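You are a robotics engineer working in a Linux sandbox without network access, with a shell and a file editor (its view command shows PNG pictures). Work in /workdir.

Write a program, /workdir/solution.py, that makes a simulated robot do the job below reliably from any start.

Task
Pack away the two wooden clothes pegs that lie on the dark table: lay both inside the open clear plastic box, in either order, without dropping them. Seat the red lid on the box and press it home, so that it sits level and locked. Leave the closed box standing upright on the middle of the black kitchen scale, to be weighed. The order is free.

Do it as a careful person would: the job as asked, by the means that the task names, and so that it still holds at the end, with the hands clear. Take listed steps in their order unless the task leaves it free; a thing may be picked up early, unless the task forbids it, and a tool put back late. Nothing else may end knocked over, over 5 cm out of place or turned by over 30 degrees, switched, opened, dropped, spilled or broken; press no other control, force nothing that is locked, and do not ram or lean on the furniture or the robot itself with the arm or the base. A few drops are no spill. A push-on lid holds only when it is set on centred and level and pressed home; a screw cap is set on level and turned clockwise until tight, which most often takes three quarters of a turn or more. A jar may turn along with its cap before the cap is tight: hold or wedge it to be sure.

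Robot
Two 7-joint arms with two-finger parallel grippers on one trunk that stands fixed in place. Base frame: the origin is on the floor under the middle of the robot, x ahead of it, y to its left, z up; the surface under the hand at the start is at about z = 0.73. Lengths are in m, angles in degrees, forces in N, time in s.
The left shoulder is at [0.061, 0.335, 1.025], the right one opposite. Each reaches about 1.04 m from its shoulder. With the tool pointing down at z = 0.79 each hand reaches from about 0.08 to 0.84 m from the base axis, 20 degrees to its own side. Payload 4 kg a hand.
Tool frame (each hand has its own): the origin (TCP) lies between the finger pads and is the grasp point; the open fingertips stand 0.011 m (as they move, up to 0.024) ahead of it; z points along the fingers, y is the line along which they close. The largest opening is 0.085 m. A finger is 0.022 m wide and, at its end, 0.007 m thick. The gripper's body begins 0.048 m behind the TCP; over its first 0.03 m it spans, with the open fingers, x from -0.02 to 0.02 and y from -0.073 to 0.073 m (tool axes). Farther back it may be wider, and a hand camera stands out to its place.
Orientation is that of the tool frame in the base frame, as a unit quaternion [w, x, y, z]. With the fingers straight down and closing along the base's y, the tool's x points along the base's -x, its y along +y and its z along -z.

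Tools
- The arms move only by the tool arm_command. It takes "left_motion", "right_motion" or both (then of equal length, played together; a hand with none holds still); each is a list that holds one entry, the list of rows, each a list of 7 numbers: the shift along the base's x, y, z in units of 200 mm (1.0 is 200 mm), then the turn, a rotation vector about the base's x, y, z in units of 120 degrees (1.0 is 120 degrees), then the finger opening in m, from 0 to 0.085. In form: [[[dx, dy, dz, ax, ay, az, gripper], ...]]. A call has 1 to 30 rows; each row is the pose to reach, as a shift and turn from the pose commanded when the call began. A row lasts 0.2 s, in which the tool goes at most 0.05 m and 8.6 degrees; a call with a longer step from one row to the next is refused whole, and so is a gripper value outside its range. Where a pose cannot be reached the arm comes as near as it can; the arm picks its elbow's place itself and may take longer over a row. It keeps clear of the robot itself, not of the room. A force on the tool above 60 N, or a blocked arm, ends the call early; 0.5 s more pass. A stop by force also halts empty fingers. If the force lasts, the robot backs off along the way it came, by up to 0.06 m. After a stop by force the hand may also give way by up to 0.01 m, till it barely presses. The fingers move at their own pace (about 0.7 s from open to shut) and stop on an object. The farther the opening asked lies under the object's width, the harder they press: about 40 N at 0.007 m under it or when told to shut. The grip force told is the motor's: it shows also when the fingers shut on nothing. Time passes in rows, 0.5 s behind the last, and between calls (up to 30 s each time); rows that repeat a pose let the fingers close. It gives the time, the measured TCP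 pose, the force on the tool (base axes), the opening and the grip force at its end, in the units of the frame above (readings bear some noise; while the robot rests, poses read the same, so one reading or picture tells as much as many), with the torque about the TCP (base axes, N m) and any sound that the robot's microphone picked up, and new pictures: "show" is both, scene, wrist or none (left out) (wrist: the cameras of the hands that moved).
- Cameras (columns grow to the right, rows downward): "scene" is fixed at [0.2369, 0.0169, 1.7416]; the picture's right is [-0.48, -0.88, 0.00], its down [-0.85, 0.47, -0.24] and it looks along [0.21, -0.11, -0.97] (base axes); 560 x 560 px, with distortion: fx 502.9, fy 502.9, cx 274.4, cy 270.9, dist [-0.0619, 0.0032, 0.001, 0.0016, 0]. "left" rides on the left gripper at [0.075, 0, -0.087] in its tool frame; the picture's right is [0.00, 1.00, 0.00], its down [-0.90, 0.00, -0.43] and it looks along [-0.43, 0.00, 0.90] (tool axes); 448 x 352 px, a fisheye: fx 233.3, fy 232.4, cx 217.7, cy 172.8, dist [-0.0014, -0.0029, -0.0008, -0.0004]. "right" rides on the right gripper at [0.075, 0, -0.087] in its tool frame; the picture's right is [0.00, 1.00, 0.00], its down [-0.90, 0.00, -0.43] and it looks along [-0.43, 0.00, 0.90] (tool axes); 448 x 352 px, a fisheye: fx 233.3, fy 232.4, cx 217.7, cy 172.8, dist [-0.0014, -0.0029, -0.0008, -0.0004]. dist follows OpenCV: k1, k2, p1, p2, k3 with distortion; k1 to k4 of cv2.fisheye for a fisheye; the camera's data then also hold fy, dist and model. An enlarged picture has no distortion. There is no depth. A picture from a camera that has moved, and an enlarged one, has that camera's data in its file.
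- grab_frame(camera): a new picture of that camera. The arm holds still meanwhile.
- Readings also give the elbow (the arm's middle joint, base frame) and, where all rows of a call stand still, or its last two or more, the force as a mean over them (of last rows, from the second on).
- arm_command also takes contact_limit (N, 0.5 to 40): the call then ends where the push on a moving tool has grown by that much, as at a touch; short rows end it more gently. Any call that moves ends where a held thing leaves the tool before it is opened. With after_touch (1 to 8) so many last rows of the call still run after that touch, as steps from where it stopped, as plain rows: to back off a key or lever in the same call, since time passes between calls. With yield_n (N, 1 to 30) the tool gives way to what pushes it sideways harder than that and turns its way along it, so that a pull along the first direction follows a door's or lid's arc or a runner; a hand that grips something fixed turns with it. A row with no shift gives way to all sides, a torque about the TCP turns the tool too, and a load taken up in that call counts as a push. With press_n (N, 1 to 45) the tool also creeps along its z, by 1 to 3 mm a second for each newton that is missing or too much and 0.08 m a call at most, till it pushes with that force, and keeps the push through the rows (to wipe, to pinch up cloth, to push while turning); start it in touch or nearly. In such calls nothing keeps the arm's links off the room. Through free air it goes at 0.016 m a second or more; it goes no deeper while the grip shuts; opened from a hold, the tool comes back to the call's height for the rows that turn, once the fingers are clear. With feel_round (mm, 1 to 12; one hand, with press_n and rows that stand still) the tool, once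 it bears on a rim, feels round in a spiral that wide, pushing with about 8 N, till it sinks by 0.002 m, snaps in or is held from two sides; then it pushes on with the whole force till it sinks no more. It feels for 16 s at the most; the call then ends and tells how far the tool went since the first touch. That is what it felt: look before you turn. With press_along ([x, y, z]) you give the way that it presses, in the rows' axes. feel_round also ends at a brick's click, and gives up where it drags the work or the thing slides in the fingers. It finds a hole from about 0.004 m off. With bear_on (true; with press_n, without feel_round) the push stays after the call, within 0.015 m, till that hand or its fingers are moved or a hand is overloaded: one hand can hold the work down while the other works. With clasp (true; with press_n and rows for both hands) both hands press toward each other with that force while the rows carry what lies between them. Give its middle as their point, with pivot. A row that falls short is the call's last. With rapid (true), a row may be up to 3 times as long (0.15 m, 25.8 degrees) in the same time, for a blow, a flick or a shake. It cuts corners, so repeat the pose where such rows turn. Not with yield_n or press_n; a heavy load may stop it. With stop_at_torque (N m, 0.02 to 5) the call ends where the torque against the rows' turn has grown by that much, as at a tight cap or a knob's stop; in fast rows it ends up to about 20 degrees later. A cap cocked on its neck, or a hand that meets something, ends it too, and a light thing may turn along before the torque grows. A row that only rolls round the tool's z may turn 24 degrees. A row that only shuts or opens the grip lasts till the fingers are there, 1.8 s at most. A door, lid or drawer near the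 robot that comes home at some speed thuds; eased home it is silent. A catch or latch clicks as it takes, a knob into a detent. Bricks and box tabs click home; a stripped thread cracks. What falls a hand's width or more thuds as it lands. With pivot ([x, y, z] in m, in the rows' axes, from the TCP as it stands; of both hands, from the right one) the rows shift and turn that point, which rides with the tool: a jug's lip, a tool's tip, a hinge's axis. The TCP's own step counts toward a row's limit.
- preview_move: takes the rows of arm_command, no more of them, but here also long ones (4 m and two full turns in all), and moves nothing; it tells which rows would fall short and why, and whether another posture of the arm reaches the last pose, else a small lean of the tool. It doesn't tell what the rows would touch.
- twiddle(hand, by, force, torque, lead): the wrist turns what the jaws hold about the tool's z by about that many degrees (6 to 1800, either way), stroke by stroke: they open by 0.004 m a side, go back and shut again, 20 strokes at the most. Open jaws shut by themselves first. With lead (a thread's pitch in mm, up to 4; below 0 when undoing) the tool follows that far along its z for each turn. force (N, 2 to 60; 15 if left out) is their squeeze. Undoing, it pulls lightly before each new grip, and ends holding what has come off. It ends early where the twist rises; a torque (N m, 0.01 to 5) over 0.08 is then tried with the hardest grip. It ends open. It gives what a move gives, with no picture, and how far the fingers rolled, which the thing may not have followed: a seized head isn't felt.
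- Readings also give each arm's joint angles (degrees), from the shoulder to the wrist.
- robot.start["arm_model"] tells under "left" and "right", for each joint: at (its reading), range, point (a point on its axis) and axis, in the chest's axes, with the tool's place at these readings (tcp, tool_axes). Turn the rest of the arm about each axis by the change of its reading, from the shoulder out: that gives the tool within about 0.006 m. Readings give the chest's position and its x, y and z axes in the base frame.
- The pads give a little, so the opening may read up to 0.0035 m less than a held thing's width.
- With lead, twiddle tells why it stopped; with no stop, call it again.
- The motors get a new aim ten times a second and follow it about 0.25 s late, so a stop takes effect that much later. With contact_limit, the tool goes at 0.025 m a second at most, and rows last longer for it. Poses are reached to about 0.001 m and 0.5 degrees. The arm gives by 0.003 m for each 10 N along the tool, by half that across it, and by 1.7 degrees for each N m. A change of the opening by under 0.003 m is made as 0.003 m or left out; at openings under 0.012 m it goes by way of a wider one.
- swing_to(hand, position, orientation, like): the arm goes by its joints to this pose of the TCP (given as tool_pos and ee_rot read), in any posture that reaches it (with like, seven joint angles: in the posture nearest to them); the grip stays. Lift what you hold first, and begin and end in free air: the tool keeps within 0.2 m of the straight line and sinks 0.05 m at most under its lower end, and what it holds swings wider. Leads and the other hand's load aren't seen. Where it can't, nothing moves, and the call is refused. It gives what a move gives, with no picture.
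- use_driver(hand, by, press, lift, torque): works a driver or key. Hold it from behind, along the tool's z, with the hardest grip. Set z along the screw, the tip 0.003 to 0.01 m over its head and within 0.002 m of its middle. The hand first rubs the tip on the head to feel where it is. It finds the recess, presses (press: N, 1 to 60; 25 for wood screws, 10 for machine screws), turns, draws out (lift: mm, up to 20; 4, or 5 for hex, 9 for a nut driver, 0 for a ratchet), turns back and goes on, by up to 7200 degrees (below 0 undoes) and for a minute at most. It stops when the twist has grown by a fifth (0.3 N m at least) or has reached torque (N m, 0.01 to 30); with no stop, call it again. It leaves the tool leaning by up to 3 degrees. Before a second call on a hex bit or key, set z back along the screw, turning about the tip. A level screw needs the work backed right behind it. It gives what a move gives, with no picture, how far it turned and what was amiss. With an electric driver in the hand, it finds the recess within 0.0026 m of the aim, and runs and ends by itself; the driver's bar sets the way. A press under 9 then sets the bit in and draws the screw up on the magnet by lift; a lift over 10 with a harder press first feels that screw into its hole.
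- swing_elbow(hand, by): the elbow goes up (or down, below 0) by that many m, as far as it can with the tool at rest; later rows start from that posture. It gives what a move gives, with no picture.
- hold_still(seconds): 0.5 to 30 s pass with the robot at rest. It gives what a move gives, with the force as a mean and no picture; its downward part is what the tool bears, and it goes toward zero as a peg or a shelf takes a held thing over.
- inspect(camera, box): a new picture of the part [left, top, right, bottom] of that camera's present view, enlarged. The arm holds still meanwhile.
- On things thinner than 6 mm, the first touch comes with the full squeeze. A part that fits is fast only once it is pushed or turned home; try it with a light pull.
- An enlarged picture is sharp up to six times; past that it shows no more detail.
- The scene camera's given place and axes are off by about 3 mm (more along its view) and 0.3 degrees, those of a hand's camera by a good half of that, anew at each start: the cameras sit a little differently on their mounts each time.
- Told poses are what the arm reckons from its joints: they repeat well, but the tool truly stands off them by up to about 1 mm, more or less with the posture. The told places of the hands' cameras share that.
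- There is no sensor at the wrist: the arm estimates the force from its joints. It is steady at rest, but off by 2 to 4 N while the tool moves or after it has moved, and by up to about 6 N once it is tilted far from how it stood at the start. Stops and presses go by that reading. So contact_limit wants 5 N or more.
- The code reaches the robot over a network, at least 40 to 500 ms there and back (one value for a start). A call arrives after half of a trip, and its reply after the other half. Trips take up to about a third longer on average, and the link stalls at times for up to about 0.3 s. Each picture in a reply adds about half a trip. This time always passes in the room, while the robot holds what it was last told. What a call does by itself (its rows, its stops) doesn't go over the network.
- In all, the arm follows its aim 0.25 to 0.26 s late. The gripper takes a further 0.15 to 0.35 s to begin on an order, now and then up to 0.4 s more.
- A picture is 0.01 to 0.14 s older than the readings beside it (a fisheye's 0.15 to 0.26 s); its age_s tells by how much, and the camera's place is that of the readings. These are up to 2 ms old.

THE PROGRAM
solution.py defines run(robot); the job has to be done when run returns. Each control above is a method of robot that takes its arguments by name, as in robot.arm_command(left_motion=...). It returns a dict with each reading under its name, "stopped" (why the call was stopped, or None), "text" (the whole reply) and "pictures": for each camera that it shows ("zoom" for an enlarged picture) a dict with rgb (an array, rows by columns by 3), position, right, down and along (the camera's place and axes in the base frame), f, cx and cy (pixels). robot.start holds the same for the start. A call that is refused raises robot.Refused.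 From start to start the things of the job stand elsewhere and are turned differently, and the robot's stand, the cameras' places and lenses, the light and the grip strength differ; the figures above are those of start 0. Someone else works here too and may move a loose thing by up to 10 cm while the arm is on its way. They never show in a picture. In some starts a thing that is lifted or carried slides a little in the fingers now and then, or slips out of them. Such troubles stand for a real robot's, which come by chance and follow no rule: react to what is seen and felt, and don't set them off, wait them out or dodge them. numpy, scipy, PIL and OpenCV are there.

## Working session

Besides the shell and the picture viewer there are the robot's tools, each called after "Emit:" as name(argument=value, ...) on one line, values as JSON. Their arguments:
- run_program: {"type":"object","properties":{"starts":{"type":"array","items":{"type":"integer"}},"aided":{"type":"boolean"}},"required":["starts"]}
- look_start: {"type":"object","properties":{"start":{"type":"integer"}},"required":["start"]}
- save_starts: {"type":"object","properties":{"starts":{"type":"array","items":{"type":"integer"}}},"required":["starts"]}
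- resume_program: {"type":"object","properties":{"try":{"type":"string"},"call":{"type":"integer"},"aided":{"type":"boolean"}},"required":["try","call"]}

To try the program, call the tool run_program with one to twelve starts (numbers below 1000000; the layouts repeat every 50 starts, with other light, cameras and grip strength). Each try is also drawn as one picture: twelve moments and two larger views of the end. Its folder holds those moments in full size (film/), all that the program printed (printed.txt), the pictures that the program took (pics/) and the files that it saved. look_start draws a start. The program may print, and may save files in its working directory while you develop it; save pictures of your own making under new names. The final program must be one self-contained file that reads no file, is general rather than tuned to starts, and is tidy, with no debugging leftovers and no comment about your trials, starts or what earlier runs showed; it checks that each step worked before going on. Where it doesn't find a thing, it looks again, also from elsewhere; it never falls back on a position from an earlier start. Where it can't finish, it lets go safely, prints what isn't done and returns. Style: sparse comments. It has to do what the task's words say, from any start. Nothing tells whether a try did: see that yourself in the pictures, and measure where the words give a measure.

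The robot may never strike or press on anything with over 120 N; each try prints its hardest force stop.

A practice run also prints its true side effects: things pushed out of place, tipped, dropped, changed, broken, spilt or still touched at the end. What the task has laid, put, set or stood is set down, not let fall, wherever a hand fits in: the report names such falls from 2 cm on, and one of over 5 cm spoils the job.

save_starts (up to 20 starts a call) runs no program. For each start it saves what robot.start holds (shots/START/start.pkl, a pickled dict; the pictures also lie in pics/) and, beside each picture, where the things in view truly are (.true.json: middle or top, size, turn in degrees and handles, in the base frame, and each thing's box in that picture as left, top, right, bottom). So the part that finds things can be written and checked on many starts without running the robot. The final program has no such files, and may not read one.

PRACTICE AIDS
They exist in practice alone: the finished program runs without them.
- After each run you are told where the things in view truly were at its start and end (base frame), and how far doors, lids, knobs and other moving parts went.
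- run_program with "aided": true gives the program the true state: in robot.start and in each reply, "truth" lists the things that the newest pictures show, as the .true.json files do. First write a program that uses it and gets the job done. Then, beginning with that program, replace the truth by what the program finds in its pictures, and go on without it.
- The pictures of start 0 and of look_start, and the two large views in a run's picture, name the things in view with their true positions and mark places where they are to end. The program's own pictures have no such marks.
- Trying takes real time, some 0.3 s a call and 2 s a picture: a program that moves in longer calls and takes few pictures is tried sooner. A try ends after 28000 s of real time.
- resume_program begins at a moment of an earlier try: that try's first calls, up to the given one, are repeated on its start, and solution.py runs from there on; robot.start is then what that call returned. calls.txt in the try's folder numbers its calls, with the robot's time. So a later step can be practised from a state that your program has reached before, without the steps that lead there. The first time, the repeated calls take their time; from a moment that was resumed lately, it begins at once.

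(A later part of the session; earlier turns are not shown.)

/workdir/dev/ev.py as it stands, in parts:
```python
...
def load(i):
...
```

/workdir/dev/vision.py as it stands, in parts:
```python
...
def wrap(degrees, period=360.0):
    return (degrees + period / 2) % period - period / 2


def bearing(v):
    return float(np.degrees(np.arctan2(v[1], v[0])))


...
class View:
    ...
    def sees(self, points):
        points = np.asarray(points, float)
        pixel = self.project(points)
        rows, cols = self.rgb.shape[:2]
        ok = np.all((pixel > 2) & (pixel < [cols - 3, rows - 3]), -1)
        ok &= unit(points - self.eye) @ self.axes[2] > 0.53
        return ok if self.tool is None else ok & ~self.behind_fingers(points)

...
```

```bash
cd /workdir && cat dev/base.py && cat dev/ev.py && cat dev/mont.py && cat dev/e1.py
```

```text
import numpy as np, cv2, pickle
from scipy.spatial.transform import Rotation as Rot
np.set_printoptions(precision=4,suppress=True,linewidth=200)
DOWN = Rot.from_quat([0,1,0,0])
def down(yaw=0.,pitch=0.):
    # pitch>0: fingers lean toward +x of the yawed frame
    return Rot.from_euler('z',yaw,degrees=True)*Rot.from_euler('y',-pitch,degrees=True)*DOWN
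class B:
    def __init__(s,robot):
        s.robot=robot; s.r=robot.start; s.grip={h:float(np.clip(s.r[h+'_width'],0,0.085)) for h in ('left','right')}; s.n=0
        s.truth={}
        s.cmd={h:(s.pos(h),s.rot(h)) for h in ('left','right')}
        s.note(robot.start)
    def note(s,r):
        if 'left_tool_pos' in r: s.r=r
        t=r.get('truth')
        if t:
            if isinstance(t,dict): t=t.get('things',t)
            s.last_truth=t
            for x in t: s.truth[x['name']]=x
        return r
    def pos(s,h): return np.array(s.r[h+'_tool_pos'])
    def rot(s,h):
        q=s.r[h+'_ee_rot']; return Rot.from_quat([q[1],q[2],q[3],q[0]])
    def rows(s,h,pos=None,rot=None,grip=None,step=0.045,ang=8.,n=None):
        d=np.zeros(3) if pos is None else np.array(pos)-s.cmd[h][0]
        w=np.zeros(3) if rot is None else (rot*s.cmd[h][1].inv()).as_rotvec(degrees=True)
        if grip is not None: s.grip[h]=grip
        n=n or int(max(1,np.ceil(np.linalg.norm(d)/step),np.ceil(np.linalg.norm(w)/ang)))
        n=min(n,30)
        return [[*(d*k/n/0.2),*(w*k/n/120),s.grip[h]] for k in range(1,n+1)]
    def move(s,h,pos=None,rot=None,grip=None,step=0.045,ang=8.,hold=0,**kw):
        R=s.rows(h,pos,rot,grip,step,ang); R=(R+[R[-1]]*hold)[:30]
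        R=[[float(x) for x in r] for r in R]
        r=s.note(s.robot.arm_command(**{h+'_motion':[R]},**kw))
        if r['stopped'] or 'out of reach' in r['text'] or 'press_n' in kw: s.cmd[h]=(s.pos(h),s.cmd[h][1] if rot is None else s.rot(h))
        else: s.cmd[h]=(s.cmd[h][0] if pos is None else np.array(pos,float), s.cmd[h][1] if rot is None else rot)
        s.say(h,r,pos)
        return r
    def say(s,h,r,pos=None):
        extra=[l for l in r['text'].split('\n') if not l.startswith(('left_','right_','chest','time_s','left joints','right joints'))]
        print(f"t={r['time_s']} {h} aim",None if pos is None else np.array(pos),'at',s.pos(h),'dR',(s.rot(h)*s.cmd[h][1].inv()).as_rotvec(degrees=True).round(2),'F',r[h+'_force'],'M',r[h+'_moment'],'w',r[h+'_width'],r[h+'_grip_force'],'J',r[h+'_joint angles'],extra)
    def save(s,p,name):
        pickle.dump(p,open(f'p{s.n:02d}_{name}.pkl','wb')); s.n+=1
        return p
    def pic(s,cam):
        return s.save(s.note(s.robot.grab_frame(camera=cam))['pictures'][cam],cam)
    def zoom(s,cam,box):
        r=s.note(s.robot.inspect(camera=cam,box=[int(b) for b in box]))
        p=r['pictures']['zoom']
        return s.save(p,cam+'zoom')
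def project(p,X):
    X=np.atleast_2d(X)-p['position']
    x,y,z=X@p['right'],X@p['down'],X@p['along']
    m=p.get('model'); k=p.get('dist')
    if m=='fisheye':
        r=np.hypot(x,y)+1e-12; t=np.arctan2(r,z); td=t*(1+k[0]*t**2+k[1]*t**4+k[2]*t**6+k[3]*t**8)
        a,b=x/r*td,y/r*td
    else:
        a,b=x/z,y/z
        if m=='radial':
            r2=a*a+b*b; g=1+k[0]*r2+k[1]*r2**2+k[4]*r2**3
            a,b=a*g+2*k[2]*a*b+k[3]*(r2+2*a*a),b*g+k[2]*(r2+2*b*b)+2*k[3]*a*b
    return np.stack([p['cx']+p['f']*a,p['cy']+p.get('fy',p['f'])*b],-1)
def zoom_at(b,cam,p,X,half):
    u=project(p,X)[0]; h=half/np.linalg.norm(np.array(X)-p['position'])*p['f']
    return b.zoom(cam,[u[0]-h,u[1]-h,u[0]+h,u[1]+h])

def cam_out(yaw,pitch=0,roll=0):
    # camera side (tool x) toward yaw
    return Rot.from_euler('z',yaw,degrees=True)*Rot.from_euler('y',-pitch,degrees=True)*Rot.from_euler('x',180+roll,degrees=True)
import sys,json,pickle,time; sys.path.insert(0,'/workdir/dev')
from vision import *
np.set_printoptions(precision=4,suppress=True,linewidth=200)
def load(i):
    s=pickle.load(open(f'/workdir/shots/{i}/start.pkl','rb'))
    T={}
    for c in ['scene','left','right']:
        for t in json.load(open(f'/workdir/shots/{i}/pics/000_{c}.true.json'))['things']:
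            T.setdefault(t['name'],{})[tuple(t.get('centre',t.get('top')))]=t.get('yaw')
    V=[View(s['pictures']['scene'])]
    for h in ('left','right'):
        V.append(View(s['pictures'][h],Pose(np.array(s[h+'_tool_pos']),Rotation.from_quat(s[h+'_ee_rot'],scalar_first=True)),s[h+'_width']))
    return V,T
if __name__=='__main__':
  what=sys.argv[1]
  for i in eval(sys.argv[2]):
    V,T=load(i); t0=time.time(); o=f'{i:2d} '
    if what=='peg':
        for v in V:
            ps=find_pegs(v)
            for c,y in T['clothes peg'].items():
                m=[p for p in ps if gap(p.pos,c)<0.025]
                o+=f'{m[0].quality:.2f}/{gap(m[0].pos,c)*1e3:.0f}/{abs(wrap(yaw_of(m[0])-y,180)):.0f} ' if m else ('MISS ' if v.sees(c) else '- ')
            o+=''.join(f'FP{p.quality:.2f}{p.pos[:2].round(2)}' for p in ps if p.quality>0.15 and min(gap(p.pos,c) for c in T['clothes peg'])>0.025)+' | '
    else:
        pan=list(T['kitchen scale pan'])[0]; T['sc']={(pan[0]-0.018,pan[1]):0}
        for n,sh in (('kit box',BOX),('lid',LID),('sc',SCALE)):
            f=search(V,sh)
            if n in T:
                c,y=list(T[n].items())[0]; o+=f'{f.quality:.2f}/{gap(f.pos,c)*1e3:.0f}/{wrap(yaw_of(f)-y,360 if n=="sc" else 180):.0f} | '
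            else: o+=f'{f.quality:.2f}/{f.pos[:2].round(2)} | '
    print(o,f'{time.time()-t0:.0f}s',flush=True)
import sys,cv2,numpy as np,glob
def mont(files,out,cols=4,s=448):
    ims=[]
    for f in files:
        im=cv2.imread(f) if isinstance(f,str) else f
        k=s/max(im.shape[:2]); im=cv2.resize(im,None,fx=k,fy=k,interpolation=cv2.INTER_AREA if k<1 else cv2.INTER_CUBIC)
        c=np.zeros((s,s,3),np.uint8); c[:im.shape[0],:im.shape[1]]=im[:s,:s]
        if isinstance(f,str): cv2.putText(c,f.split('/')[-1],(3,12),0,0.45,(0,255,255),1)
        ims.append(c)
    while len(ims)%cols: ims.append(np.zeros((s,s,3),np.uint8))
    cv2.imwrite(out,np.vstack([np.hstack(ims[i:i+cols]) for i in range(0,len(ims),cols)]))
if __name__=='__main__':
    mont(sys.argv[3:],'/workdir/dev/m.png',int(sys.argv[1]),int(sys.argv[2]))
def run(robot):
    b=B(robot)
    def swing(h,pos,R,like):
        q=R.as_quat()
        r=b.note(robot.swing_to(hand=h,position=pos,orientation=[q[3],q[0],q[1],q[2]],like=like)); b.cmd[h]=(np.array(pos),R); b.say(h,r,pos)
    b.move('right',[0.3,-0.42,1.05],cam_out(0))
    swing('left',[0.36,0.3,1.0],cam_out(0),[0,10,0,110,0,60,0])
    out=[]
    for name,C in (('lid',np.array([0.36,0.23,0.747])),('box',np.array([0.421,0.034,0.809]))):
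        for yaw,dx,dy,dz in [(0,0,0.043,0.04),(0,0,-0.043,0.04),(0,-0.03,0.065,0.045),(0,-0.04,0,0.07),(0,-0.03,0,0.13),(-70,-0.04,0,0.06),(-150,-0.03,0.03,0.06),(-60,0,0,0.1),(60,-0.05,0,0.06),(110,-0.03,0,0.07),(30,0,0,0.15)]:
            b.move('left',C+Rot.from_euler('z',yaw,degrees=True).apply([dx,dy,dz]),cam_out(yaw),hold=3)
            p=robot.grab_frame(camera='left')['pictures']['left']
            out.append((name,p,b.pos('left'),b.rot('left').as_quat(),b.r['left_width']))
    pickle.dump(out,open('cal.pkl','wb'))
    R=b.rows('left',[0.95,0.1,0.76],cam_out(0),n=2)
    r=robot.preview_move(left_motion=[[[float(x) for x in r] for r in R]]); print('##',r)
    R=b.rows('left',[0.6,0.1,0.76],cam_out(0),n=2)
    r=robot.preview_move(left_motion=[[[float(x) for x in r] for r in R]]); print('##',r)
    R=b.rows('left',[0.77,0.1,0.76],cam_out(0),n=2)
    r=robot.preview_move(left_motion=[[[float(x) for x in r] for r in R]]); print('##',r)
    print('##',[k for k in b.r.keys()])
    print(' '*2500)
```

View /workdir/start0/pics/000_scene.png

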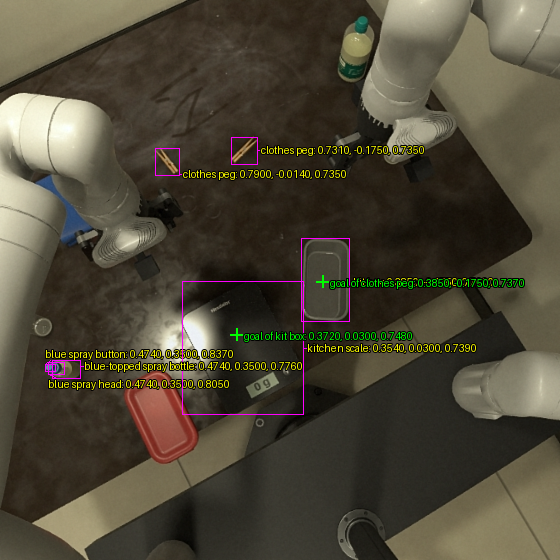

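```bash
cd /workdir && cat runs/007_start1/calls.txt | head -40 && cat runs/007_start1/printed.txt | cut -c1-260 | head -60; ls runs/007_start1 runs/007_start1/pics; cat shots/1/pics/000_scene.true.json | head -c 2500
```

```text
1 3.8 s arm_command
2 4.6 s arm_command
3 7.6 s arm_command
4 10.9 s arm_command
5 14.3 s arm_command
6 14.5 s grab_frame
7 14.7 s inspect
8 16.4 s arm_command
9 18.4 s arm_command
10 18.5 s grab_frame
11 20.6 s arm_command
12 20.7 s grab_frame
13 20.9 s grab_frame
14 23.8 s arm_command
15 26.9 s arm_command
16 27.0 s grab_frame
17 28.7 s arm_command
18 29.9 s arm_command
19 30.0 s grab_frame
20 34.1 s arm_command
21 34.2 s grab_frame
22 34.4 s inspect
23 37.0 s arm_command
24 39.0 s arm_command
25 39.2 s grab_frame
26 41.2 s arm_command
27 44.8 s arm_command
28 45.1 s grab_frame
29 46.4 s arm_command
30 50.9 s arm_command
31 51.0 s grab_frame
32 51.3 s grab_frame
33 51.5 s inspect
34 52.4 s arm_command
35 58.4 s arm_command
36 60.4 s arm_command
37 60.5 s grab_frame
38 63.8 s arm_command
39 65.3 s arm_command
40 68.7 s arm_command
gles: [-47.0, 38.7, -88.8, 93.1, 38.8, 86.8, 135.9]
right_elbow: [0.2271, -0.527, 1.3568]
chest position: [-0.0001, -0.0, 1.0249]
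chest axes: [[1.0, -0.0004, 0.0], [0.0004, 1.0, 0.0], [0.0, 0.0, 1.0]]
t=3.8 left aim [0.35 0.35 1.05] at [0.3528 0.3174 1.0459] dR [0. 0. 0.] F [2.0, 1.4, -1.3] M [-0.16, 0.44, 0.01] w 0.0851 0.0 J [-41.7, 65.4, -132.5, 106.8, 49.6, 117.3, 175.4] ['left hand out of reach, approached as far as the arm can: row 11 (row 11: joint 6
: 0.0851
right_grip_force: 0.0
right_joint angles: [-47.0, 38.7, -88.8, 93.1, 38.8, 86.7, 135.9]
right_elbow: [0.2271, -0.527, 1.3568]
left joints allow a turn about the tool's z of: [0.0, -360.0]
chest position: [-0.0001, -0.0, 1.0249]
chest axes: [[1.0, 0.0, 0.0], [0.0, 1.0, 0.0], [0.0, 0.0, 1.0]]
t=4.6 left aim [0.3  0.5  1.05] at [0.3511 0.3173 1.0454] dR [0. 0. 0.] F [1.0, 0.8, -1.5] M [-0.06, 0.27, -0.02] w 0.0851 0.0 J [-41.4, 65.2, -132.3, 107.0, 49.3, 117.5, 175.5] ['left hand out of reach, approached as far as the arm can: row 1 (row 1: joint 6,
t=7.6 right aim [ 0.4  -0.35  1.05] at [ 0.3999 -0.3493  1.0501] dR [-0.16  0.   -0.16] F [-0.3, 0.2, 1.0] M [-0.12, 0.02, 0.04] w 0.0851 0.1 J [-61.3, 16.5, -73.1, 98.9, 16.3, 76.7, 75.0] []
t=10.9 right aim [ 0.3  -0.42  1.05] at [ 0.2998 -0.4198  1.0506] dR [0.11 0.   0.  ] F [-0.6, 1.3, 0.3] M [-0.15, 0.04, 0.02] w 0.0851 0.0 J [-87.0, -10.5, -54.2, 110.5, -8.8, 75.9, 35.4] []
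t=14.3 right aim [ 0.54   -0.2059  0.88  ] at [ 0.5402 -0.2063  0.8807] dR [-0.17 -0.19 -0.29] F [-1.0, 0.7, -0.3] M [-0.08, -0.08, 0.06] w 0.0405 0.0 J [-15.8, 46.5, -54.0, 89.4, 40.5, 65.3, -4.6] []
t=16.4 right aim [ 0.54   -0.2059  0.797 ] at [ 0.5396 -0.206   0.7978] dR [-0.19  0.17  0.28] F [-0.3, 0.6, -0.6] M [-0.19, 0.1, 0.01] w 0.0405 0.0 J [-13.4, 53.2, -48.9, 93.7, 46.9, 55.8, -8.9] []
t=18.4 right aim None at [ 0.5405 -0.2062  0.7988] dR [-0.49 -0.32  0.07] F [-0.2, -0.1, 3.8] M [-0.42, -0.18, 0.12] w 0.0079 33.6 J [-13.2, 52.8, -48.6, 93.9, 47.3, 55.6, -9.4] []
   TRUE kit box [0.568, -0.236, 0.761] 43.0 1 [0.73, 0.792]
t=20.6 right aim [ 0.54   -0.2059  0.84  ] at [ 0.5401 -0.2059  0.8398] dR [-0.15  0.06  0.18] F [-0.3, 0.0, -1.5] M [0.03, 0.1, -0.06] w 0.0073 33.8 J [-14.5, 49.5, -51.2, 91.8, 43.1, 60.3, -6.1] []
   TRUE kit box [0.566, -0.234, 0.798] 43.0 6 [0.763, 0.833]
t=23.8 right aim [0.42   0.0725 0.84  ] at [0.4202 0.0731 0.84  ] dR [ 0.11 -0.34  0.23] F [-1.0, -0.2, 0.5] M [0.0, -0.22, -0.01] w 0.0073 33.8 J [27.1, 49.3, -39.1, 82.3, 33.7, 60.1, -73.2] []
t=26.9 right aim [0.42   0.0725 0.81  ] at [0.4203 0.0733 0.8225] dR [-0.46 -0.11  0.34] F [-1.0, -0.4, 0.7] M [0.02, 0.06, -0.02] w 0.0073 33.9 J [27.9, 50.8, -37.9, 82.5, 34.2, 58.8, -73.4] ["stopped in row 12 (right hand): the force on the tool changed by a
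   TRUE kit box [0.421, 0.034, 0.781] 0.0 5 [0.747, 0.816]
t=28.7 right aim None at [0.4205 0.0728 0.822 ] dR [0.   0.   0.23] F [-0.2, -0.5, -0.5] M [-0.11, 0.21, -0.03] w 0.0299 0.0 J [27.5, 50.7, -38.0, 83.0, 34.1, 58.1, -73.3] []
t=29.9 right aim [0.42   0.0725 0.9   ] at [0.4197 0.0721 0.9005] dR [ 0.11 -0.11  0.34] F [-1.0, 0.7, -0.1] M [-0.08, 0.05, 0.08] w 0.0299 0.1 J [26.7, 44.6, -40.2, 78.4, 29.4, 67.4, -69.6] []
   TRUE kit box [0.421, 0.034, 0.778] 0.0 0 [0.748, 0.809]
t=34.1 right aim [ 0.581 -0.375  0.87 ] at [ 0.5812 -0.3749  0.87  ] dR [-0.07 -0.09 -0.03] F [-0.6, -1.3, 0.5] M [0.37, -0.01, 0.03] w 0.04 0.0 J [-38.0, 58.4, -69.4, 83.9, 55.4, 75.9, 68.3] []
t=37.0 right aim [ 0.581  -0.375   0.7555] at [ 0.5812 -0.3761  0.7555] dR [-0.07 -0.09 -0.03] F [-1.3, -1.4, 0.9] M [0.12, -0.04, 0.19] w 0.04 0.1 J [-36.3, 67.0, -61.8, 88.9, 64.0, 64.6, 63.2] []
t=39.0 right aim None at [ 0.5812 -0.3761  0.7555] dR [-0.07 -0.09 -0.03] F [-1.3, -1.4, 0.9] M [0.13, -0.04, 0.17] w 0.0 25.6 J [-36.3, 67.0, -61.8, 88.9, 64.0, 64.6, 63.2] []
t=41.2 right aim [ 0.581 -0.375  0.86 ] at [ 0.5805 -0.3757  0.8606] dR [-0.05 -0.25 -0.03] F [-0.6, 1.7, 1.3] M [-0.23, -0.04, -0.05] w 0.0 25.1 J [-37.9, 58.5, -68.0, 84.8, 55.4, 74.2, 68.3] []
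t=44.8 right aim [0.421 0.034 0.86 ] at [0.4213 0.0335 0.8602] dR [ 0.    0.11 -0.11] F [-1.6, -1.0, -0.3] M [0.19, -0.11, -0.06] w 0.0 25.4 J [21.1, 45.6, -42.2, 87.1, 33.4, 60.4, -71.7] []
t=46.4 right aim [0.421 0.034 0.81 ] at [0.4206 0.0338 0.8102] dR [0.23 0.23 0.11] F [0.4, 0.0, 1.1] M [-0.06, -0.03, 0.11] w 0.0 25.8 J [22.6, 49.3, -39.0, 90.0, 35.9, 53.7, -73.5] []
t=50.9 right aim [0.421 0.034 0.77 ] at [0.4208 0.0334 0.7768] dR [ 0.23  0.23 -0.  ] F [-1.7, 0.4, 0.8] M [-0.01, -0.22, 0.02] w 0.0 25.9 J [23.4, 52.3, -37.3, 91.2, 38.4, 49.9, -75.4] ["stopped in row 19 (right hand): the force on the tool changed by as much
   TRUE clothes peg [0.36, -0.086, 0.735] -165.0 0 [0.73, 0.74]
   TRUE kit box [0.421, 0.033, 0.778] 0.0 0 [0.748, 0.809]
   TRUE clothes peg [0.512, -0.365, 0.735] -82.0 0 [0.73, 0.74]
t=52.4 right aim [0.4208 0.0334 0.7808] at [0.4209 0.0335 0.7815] dR [ 0.23  0.11 -0.  ] F [0.3, -0.1, 0.4] M [0.12, 0.14, 0.07] w 0.0 25.1 J [23.2, 51.8, -37.5, 91.1, 38.1, 50.3, -75.1] []
t=58.4 right aim None at [0.4212 0.0333 0.7828] dR [-0.23 -0.11  0.  ] F [-0.4, 0.1, 3.1] M [-0.14, -0.03, -0.01] w 0.0099 0.0 J [23.6, 51.8, -37.3, 90.8, 38.1, 50.9, -75.2] []
t=60.4 right aim [0.421 0.034 0.9  ] at [0.421  0.033  0.9001] dR [ 0.   -0.11  0.  ] F [-0.9, 0.2, 0.6] M [0.06, 0.08, 0.04] w 0.018 0.0 J [20.7, 42.4, -43.2, 84.6, 30.6, 65.1, -69.4] []
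   TRUE clothes peg [0.36, -0.086, 0.735] -165.0 0 [0.73, 0.74]
   TRUE kit box [0.421, 0.033, 0.778] 0.0 0 [0.748, 0.809]
   TRUE clothes peg [0.512, -0.365, 0.735] -82.0 0 [0.73, 0.74]
t=63.8 right aim [ 0.3  -0.42  1.05] at [ 0.3    -0.4207  1.0508] dR [ 0.   -0.23  0.11] F [-0.4, 1.1, 0.2] M [-0.18, 0.03, -0.07] w 0.018 0.1 J [-57.6, -6.8, -31.6, 110.9, -3.8, 74.8, 27.2] []
t=65.3 left aim [0.36  0.273 0.86 ] at [0.3501 0.3164 1.0435] dR [0. 0. 0.] F [1.1, 0.7, -1.9] M [0.06, 0.26, 0.02] w 0.0352 0.0 J [-41.2, 65.4, -132.3, 107.5, 49.3, 117.3, 175.6] ['left hand out of reach, approached as far as the arm can: row 1 (row 1: joint 
t=68.7 left aim [0.36  0.273 0.775] at [0.3596 0.2736 0.7745] dR [0.15 0.17 0.  ] F [0.5, 1.9, -2.7] M [-0.39, 0.11, 0.07] w 0.0352 0.1 J [-34.9, 89.6, -101.0, 131.2, 82.4, 98.1, 164.9] []
t=71.1 left aim [0.36  0.273 0.76 ] at [0.3605 0.2731 0.7694] dR [0. 0. 0.] F [0.8, 0.6, 0.1] M [-0.1, 0.26, 0.07] w 0.0352 0.1 J [-34.8, 90.7, -100.7, 131.2, 83.5, 98.5, 164.9] ["stopped in row 9 (left hand): the force on the tool changed by as much as was as
t=72.0 left aim [0.3605 0.2731 0.7709] at [0.3602 0.2734 0.7708] dR [0. 0. 0.] F [1.9, 1.1, -1.4] M [-0.12, 0.38, -0.02] w 0.0352 0.0 J [-34.8, 90.5, -100.9, 131.3, 83.2, 98.5, 164.8] []
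t=74.0 left aim None at [0.3602 0.2734 0.7708] dR [0. 0. 0.] F [1.9, 1.1, -1.4] M [-0.12, 0.38, -0.02] w 0.0 25.7 J [-34.8, 90.5, -100.9, 131.3, 83.2, 98.5, 164.8] []
   TRUE lid [0.36, 0.23, 0.738] 180.0 0 [0.73, 0.747]
t=76.4 left aim [0.36   0.273  0.8658] at [0.3602 0.2732 0.8665] dR [0. 0. 0.] F [-0.5, 1.1, -1.5] M [-0.14, 0.02, -0.04] w 0.0 25.8 J [-35.4, 78.8, -111.9, 125.9, 67.9, 100.6, 167.0] []
   TRUE lid [0.36, 0.23, 0.738] 180.0 0 [0.73, 0.747]
t=78.1 left aim [0.421  0.0762 0.8658] at [0.3705 0.2333 0.8656] dR [0. 0. 0.] F [0.3, 0.9, -1.4] M [-0.15, 0.22, 0.01] w 0.0 26.1 J [-21.6, 90.6, -122.5, 122.7, 71.7, 117.4, 175.5] ['left hand out of reach, approached as far as the arm can: row 3 (row 3: join
   TRUE kit box [0.421, 0.033, 0.778] 0.0 0 [0.748, 0.809]
   TRUE lid [0.36, 0.23, 0.738] 180.0 0 [0.73, 0.747]
t=84.2 left aim [0.421  0.0762 0.8308] at [0.4056 0.1196 0.8411] dR [ 0.07 -0.09  0.57] F [0.2, 1.6, -1.7] M [-0.18, 0.2, 0.03] w 0.0 25.3 J [-5.7, 93.9, -117.4, 109.9, 84.0, 117.2, 175.7] ['left hand out of reach, approached as far as the arm can: row 23 (row
   TRUE kit box [0.421, 0.033, 0.778] 0.0 0 [0.748, 0.809]
   TRUE lid [0.36, 0.23, 0.738] 180.0 0 [0.73, 0.747]
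t=86.4 left aim None at [0.4056 0.1198 0.8411] dR [ 0.07 -0.09  0.57] F [0.1, 1.6, -1.7] M [-0.18, 0.2, 0.03] w 0.0348 0.0 J [-5.7, 93.8, -117.4, 110.0, 84.0, 117.2, 175.7] []
t=87.5 left aim [0.421  0.0762 0.8808] at [0.4111 0.0978 0.8614] dR [ 0.2  -0.43  1.06] F [2.7, 2.2, -0.7] M [-0.29, 0.45, -0.09] w 0.0348 0.1 J [-2.8, 90.8, -117.4, 106.0, 83.3, 117.0, 175.4] ['left hand out of reach, approached as far as the arm can: row 2 (
runs/007_start1:
calls.txt
film
film.png
p00_right.pkl
p01_rightzoom.pkl
p02_scene.pkl
p03_right.pkl
p04_scene.pkl
p05_scene.pkl
p06_scene.pkl
p07_right.pkl
p08_rightzoom.pkl
p09_right.pkl
p10_right.pkl
p11_right.pkl
p12_scene.pkl
p13_scenezoom.pkl
p14_scene.pkl
p15_left.pkl
p16_scene.pkl
p17_left.pkl
p18_scene.pkl
p19_left.pkl
p20_scene.pkl
p21_scene.pkl
p22_scenezoom.pkl
p23_scene.pkl
p24_scene.pkl
p25_scenezoom.pkl
pics
printed.txt
solution.py

runs/007_start1/pics:
000_left.json
000_left.png
000_right.json
000_right.png
000_scene.json
000_scene.png
008_right.json
008_right.png
009_zoom.json
009_zoom.png
012_scene.json
012_scene.png
014_right.json
014_right.png
015_scene.json
015_scene.png
019_scene.json
019_scene.png
022_scene.json
022_scene.png
024_right.json
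024_right.png
025_zoom.json
025_zoom.png
029_right.json
029_right.png
033_right.json
033_right.png
037_right.json
037_right.png
038_scene.json
038_scene.png
039_zoom.json
039_zoom.png
044_scene.json
044_scene.png
053_left.json
053_left.png
054_scene.json
054_scene.png
056_left.json
056_left.png
057_scene.json
057_scene.png
059_left.json
059_left.png
060_scene.json
060_scene.png
063_scene.json
063_scene.png
064_zoom.json
064_zoom.png
067_scene.json
067_scene.png
073_scene.json
073_scene.png
074_zoom.json
074_zoom.png
{"time_s": 0.0, "things": [{"name": "clothes peg", "centre": [0.36, -0.086, 0.735], "size": [0.072, 0.012, 0.01], "yaw": -165.0, "tilt": 0, "foot_top_z": [0.73, 0.74], "box": [297, 236, 309, 274]}, {"name": "kit box", "centre": [0.569, -0.237, 0.76], "size": [0.162, 0.09, 0.061], "yaw": 43.0, "tilt": 0, "foot_top_z": [0.73, 0.791], "box": [158, 299, 241, 395]}, {"name": "clothes peg", "centre": [0.581, -0.375, 0.735], "size": [0.072, 0.012, 0.01], "yaw": -76.0, "tilt": 0, "foot_top_z": [0.73, 0.74], "box": [107, 339, 148, 350]}, {"name": "kitchen scale pan", "top": [0.42, 0.03, 0.748], "size": [0.146, 0.14], "yaw": -90.0}, {"name": "kitchen scale", "centre": [0.402, 0.03, 0.739], "size": [0.17, 0.22, 0.018], "yaw": -90.0, "tilt": 0, "foot_top_z": [0.73, 0.748], "box": [309, 224, 412, 349]}, {"name": "kitchen scale tare button", "centre": [0.316, -0.025, 0.749], "handles": [[0.316, -0.025, 0.751]], "moves": "slides", "axis": [0.0, 0.0, -1.0], "now": -0.0, "shut_open": [0.0, 0.002], "box": [334, 232, 344, 240]}, {"name": "white spray button", "centre": [0.612, -0.455, 0.839], "handles": [[0.612, -0.455, 0.845]], "moves": "slides", "axis": [0.0, 0.0, -1.0], "now": -0.0, "shut_open": [0.0, 0.005], "box": [55, 340, 65, 349]}, {"name": "white spray head", "centre":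 [0.612, -0.455, 0.807], "size": [0.021, 0.021, 0.051], "yaw": 70.0, "tilt": 0, "foot_top_z": [0.782, 0.833], "box": [57, 339, 73, 354]}, {"name": "lid", "centre": [0.36, 0.23, 0.738], "size": [0.17, 0.098, 0.017], "yaw": 180.0, "tilt": 0, "foot_top_z": [0.73, 0.747], "box": [440, 236, 498, 328]}, {"name": "white-topped spray bottle", "centre": [0.612, -0.455, 0.777], "size": [0.038, 0.038, 0.094], "yaw": 70.0, "tilt": 0, "foot_top_z": [0.73, 0.824], "box": [57, 338, 92, 365]}, {"name": "pink spray button", "centre": [0.682, -0.482, 0.837], "handles": [[0.682, -0.482, 0.843]], "moves": "slides", "axis": [0.0, 0.0, -1.0], "now": -0.0, "shut_open": [0.0, 0.005], "box": [28, 380, 38, 389]}, {"name": "dip tube of the white head", "centre": [0.612, -0.451, 0.756], "moves": "turns", "axis": [0.98, 0.17, 0.0], "pivot": [0.612, -0.455, 0.782], "now": -0.1, "shut_open": [-32.0, 32.0], "box": [72, 350, 86, 355]}, {"name": "pink spray head", "centre": [0.682, -0.482, 0.805], "size": [0.021, 0.021, 0.051], "yaw": -140.0, "tilt": 0, "foot_top_z": [0.78, 0.831], "box": [30, 379, 47, 393]}, {"name": "purple spray button", "centre": [0.739, -0.473, 0.837], "handles": [[0.739, -0.473, 0.843]], "moves": "slides", "axis"
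```

```bash
cd /workdir && cat > dev/s3.py <<'E'
from ev import *
S=np.array([[0.061,0.335],[0.061,-0.335]])
for i in range(50):
    V,T=load(i)
    pan=np.array(list(T['kitchen scale pan'])[0][:2]); bx,by=list(T['kit box'].items())[0]
    d=lambda p:'%.2f/%.2f'%tuple(np.linalg.norm(S-np.array(p[:2]),axis=1))
    o=f'{i:2d} cam{V[0].eye.round(1)} pan {d(pan)} box {d(bx)[5:]} pegs'
    for c,y in T['clothes peg'].items():
        k=np.argmin(np.linalg.norm(S-np.array(c[:2]),axis=1))
        o+=f' {d(c)}@{abs(wrap(y-bearing(np.array(c[:2])-S[k]),180)):.0f}'
    lid=list(T['lid'])[0] if 'lid' in T else None
    print(o, '' if lid and V[0].sees(np.array(lid)+np.array([[.085,.05,0],[-.085,.05,0]])).all() else 'LID?')
E
cd dev && python3 s3.py
```

```text
 0 cam[0.2 0.  1.7] pan 0.44/0.48 box 0.36 pegs 0.81/0.80@15 0.84/0.69@84 LID?
 1 cam[ 0.7 -0.1  1.7] pan 0.47/0.51 box 0.52 pegs 0.52/0.39@25 0.88/0.52@72 
 2 cam[ 0.2 -0.3  1.8] pan 0.59/0.56 box 0.30 pegs 0.95/0.94@85 0.74/0.73@60 
 3 cam[ 0.2 -0.1  1.7] pan 0.51/0.54 box 0.40 pegs 0.63/0.65@25 0.83/0.55@16 
 4 cam[ 0.4 -0.1  1.8] pan 0.51/0.55 box 0.31 pegs 0.82/0.86@85 0.78/0.53@53 LID?
 5 cam[ 0.8 -0.1  1.7] pan 0.44/0.55 box 0.51 pegs 0.77/0.79@10 0.94/0.77@80 
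 6 cam[ 0.3 -0.   1.7] pan 0.45/0.55 box 0.64 pegs 0.58/0.53@37 0.71/0.72@58 
 7 cam[0.8 0.1 1.7] pan 0.55/0.64 box 0.35 pegs 0.61/0.53@48 0.85/0.78@79 LID?
 8 cam[ 0.5 -0.3  1.7] pan 0.58/0.61 box 0.49 pegs 0.79/0.60@80 0.87/0.72@41 
 9 cam[ 0.6 -0.1  1.7] pan 0.53/0.51 box 0.45 pegs 0.86/0.79@44 0.72/0.63@2 
10 cam[ 0.2 -0.   1.7] pan 0.65/0.68 box 0.41 pegs 0.71/0.61@13 0.76/0.53@64 
11 cam[ 0.7 -0.2  2.1] pan 0.55/0.69 box 0.75 pegs 0.93/1.01@1 0.78/0.64@41 
12 cam[0.2 0.3 1.8] pan 0.61/0.61 box 0.38 pegs 0.74/0.80@69 0.77/0.52@78 LID?
13 cam[ 0.5 -0.1  1.7] pan 0.49/0.59 box 0.66 pegs 0.64/0.71@22 0.80/0.84@58 
14 cam[ 0.7 -0.   1.8] pan 0.49/0.59 box 0.54 pegs 0.86/0.90@53 0.86/0.53@21 
15 cam[ 0.2 -0.1  1.7] pan 0.47/0.51 box 0.41 pegs 0.80/0.60@57 0.83/0.52@10 
16 cam[ 0.4 -0.1  2.2] pan 0.57/0.54 box 0.52 pegs 0.98/0.87@60 0.91/0.53@60 
17 cam[0.9 0.3 1.9] pan 0.59/0.68 box 0.42 pegs 0.94/1.01@53 1.09/0.94@25 LID?
18 cam[ 0.7 -0.3  1.8] pan 0.62/0.65 box 0.35 pegs 0.96/0.91@58 0.97/0.78@26 LID?
19 cam[0.7 0.3 1.7] pan 0.59/0.67 box 0.50 pegs 0.76/0.70@7 1.02/0.87@11 
20 cam[ 0.8 -0.2  1.7] pan 0.55/0.52 box 0.41 pegs 0.69/0.48@15 0.95/0.81@61 
21 cam[ 0.4 -0.2  1.8] pan 0.59/0.67 box 0.60 pegs 0.94/0.82@28 0.90/0.69@14 LID?
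22 cam[ 0.7 -0.1  1.8] pan 0.50/0.54 box 0.35 pegs 0.91/0.72@76 0.86/0.78@23 LID?
23 cam[0.8 0.  1.8] pan 0.55/0.67 box 0.43 pegs 0.90/0.86@0 1.07/0.89@87 
24 cam[ 0.8 -0.1  1.8] pan 0.68/0.66 box 0.55 pegs 0.88/0.78@9 1.05/0.92@83 
25 cam[ 0.1 -0.1  1.7] pan 0.46/0.57 box 0.43 pegs 0.61/0.74@48 0.64/0.63@79 
26 cam[0.8 0.2 1.7] pan 0.60/0.68 box 0.52 pegs 0.96/1.01@69 0.87/0.92@45 
27 cam[ 0.8 -0.1  1.8] pan 0.52/0.61 box 0.41 pegs 0.78/0.79@37 0.97/0.90@83 
28 cam[ 0.2 -0.1  1.8] pan 0.49/0.57 box 0.30 pegs 0.61/0.54@37 0.91/0.79@31 
29 cam[ 0.8 -0.3  2. ] pan 0.51/0.48 box 0.50 pegs 0.71/0.70@83 0.87/0.67@50 
30 cam[0.7 0.1 1.7] pan 0.61/0.59 box 0.40 pegs 0.83/0.67@35 1.00/0.72@22 
31 cam[ 0.9 -0.   1.7] pan 0.53/0.53 box 0.48 pegs 0.84/0.60@88 0.87/0.82@50 LID?
32 cam[ 0.8 -0.1  1.8] pan 0.48/0.58 box 0.31 pegs 0.85/0.86@12 0.84/0.67@75 LID?
33 cam[ 0.5 -0.2  1.7] pan 0.57/0.61 box 0.47 pegs 0.77/0.76@54 0.78/0.65@36 
34 cam[0.7 0.  1.7] pan 0.51/0.55 box 0.40 pegs 0.90/0.79@55 0.86/0.45@85 
35 cam[0.2 0.1 1.7] pan 0.43/0.54 box 0.39 pegs 0.82/0.76@61 0.68/0.73@73 
36 cam[ 0.4 -0.2  1.8] pan 0.49/0.46 box 0.31 pegs 0.73/0.77@68 0.68/0.55@30 LID?
37 cam[ 0.6 -0.4  1.8] pan 0.61/0.65 box 0.46 pegs 0.94/0.95@21 0.95/0.62@62 LID?
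38 cam[0.7 0.2 1.7] pan 0.51/0.61 box 0.47 pegs 0.64/0.78@72 0.90/0.89@59 
39 cam[0.8 0.1 1.9] pan 0.58/0.61 box 0.70 pegs 0.78/0.78@12 0.80/0.57@10 LID?
40 cam[ 0.7 -0.   1.7] pan 0.47/0.52 box 0.52 pegs 0.62/0.61@34 0.82/0.68@1 
41 cam[ 0.5 -0.   1.7] pan 0.48/0.52 box 0.39 pegs 0.69/0.60@34 0.64/0.67@63 
42 cam[ 0.4 -0.1  1.7] pan 0.52/0.62 box 0.49 pegs 0.85/0.85@51 0.86/0.72@88 
43 cam[ 0.5 -0.1  1.8] pan 0.60/0.54 box 0.44 pegs 1.00/0.84@54 0.87/0.74@76 LID?
44 cam[0.2 0.1 1.7] pan 0.48/0.52 box 0.39 pegs 0.63/0.61@48 0.66/0.33@8 
45 cam[0.4 0.1 1.8] pan 0.42/0.54 box 0.47 pegs 0.69/0.77@13 0.93/0.74@52 LID?
46 cam[0.7 0.  1.7] pan 0.51/0.64 box 0.62 pegs 0.88/0.75@86 0.64/0.55@10 LID?
47 cam[ 0.7 -0.1  1.8] pan 0.62/0.70 box 0.60 pegs 0.90/0.91@20 1.04/0.90@58 LID?
48 cam[0.7 0.1 2.1] pan 0.57/0.56 box 0.49 pegs 0.81/0.78@47 0.86/0.52@78 
49 cam[ 0.2 -0.2  1.7] pan 0.67/0.65 box 0.49 pegs 0.82/0.64@9 0.91/0.66@21 
```

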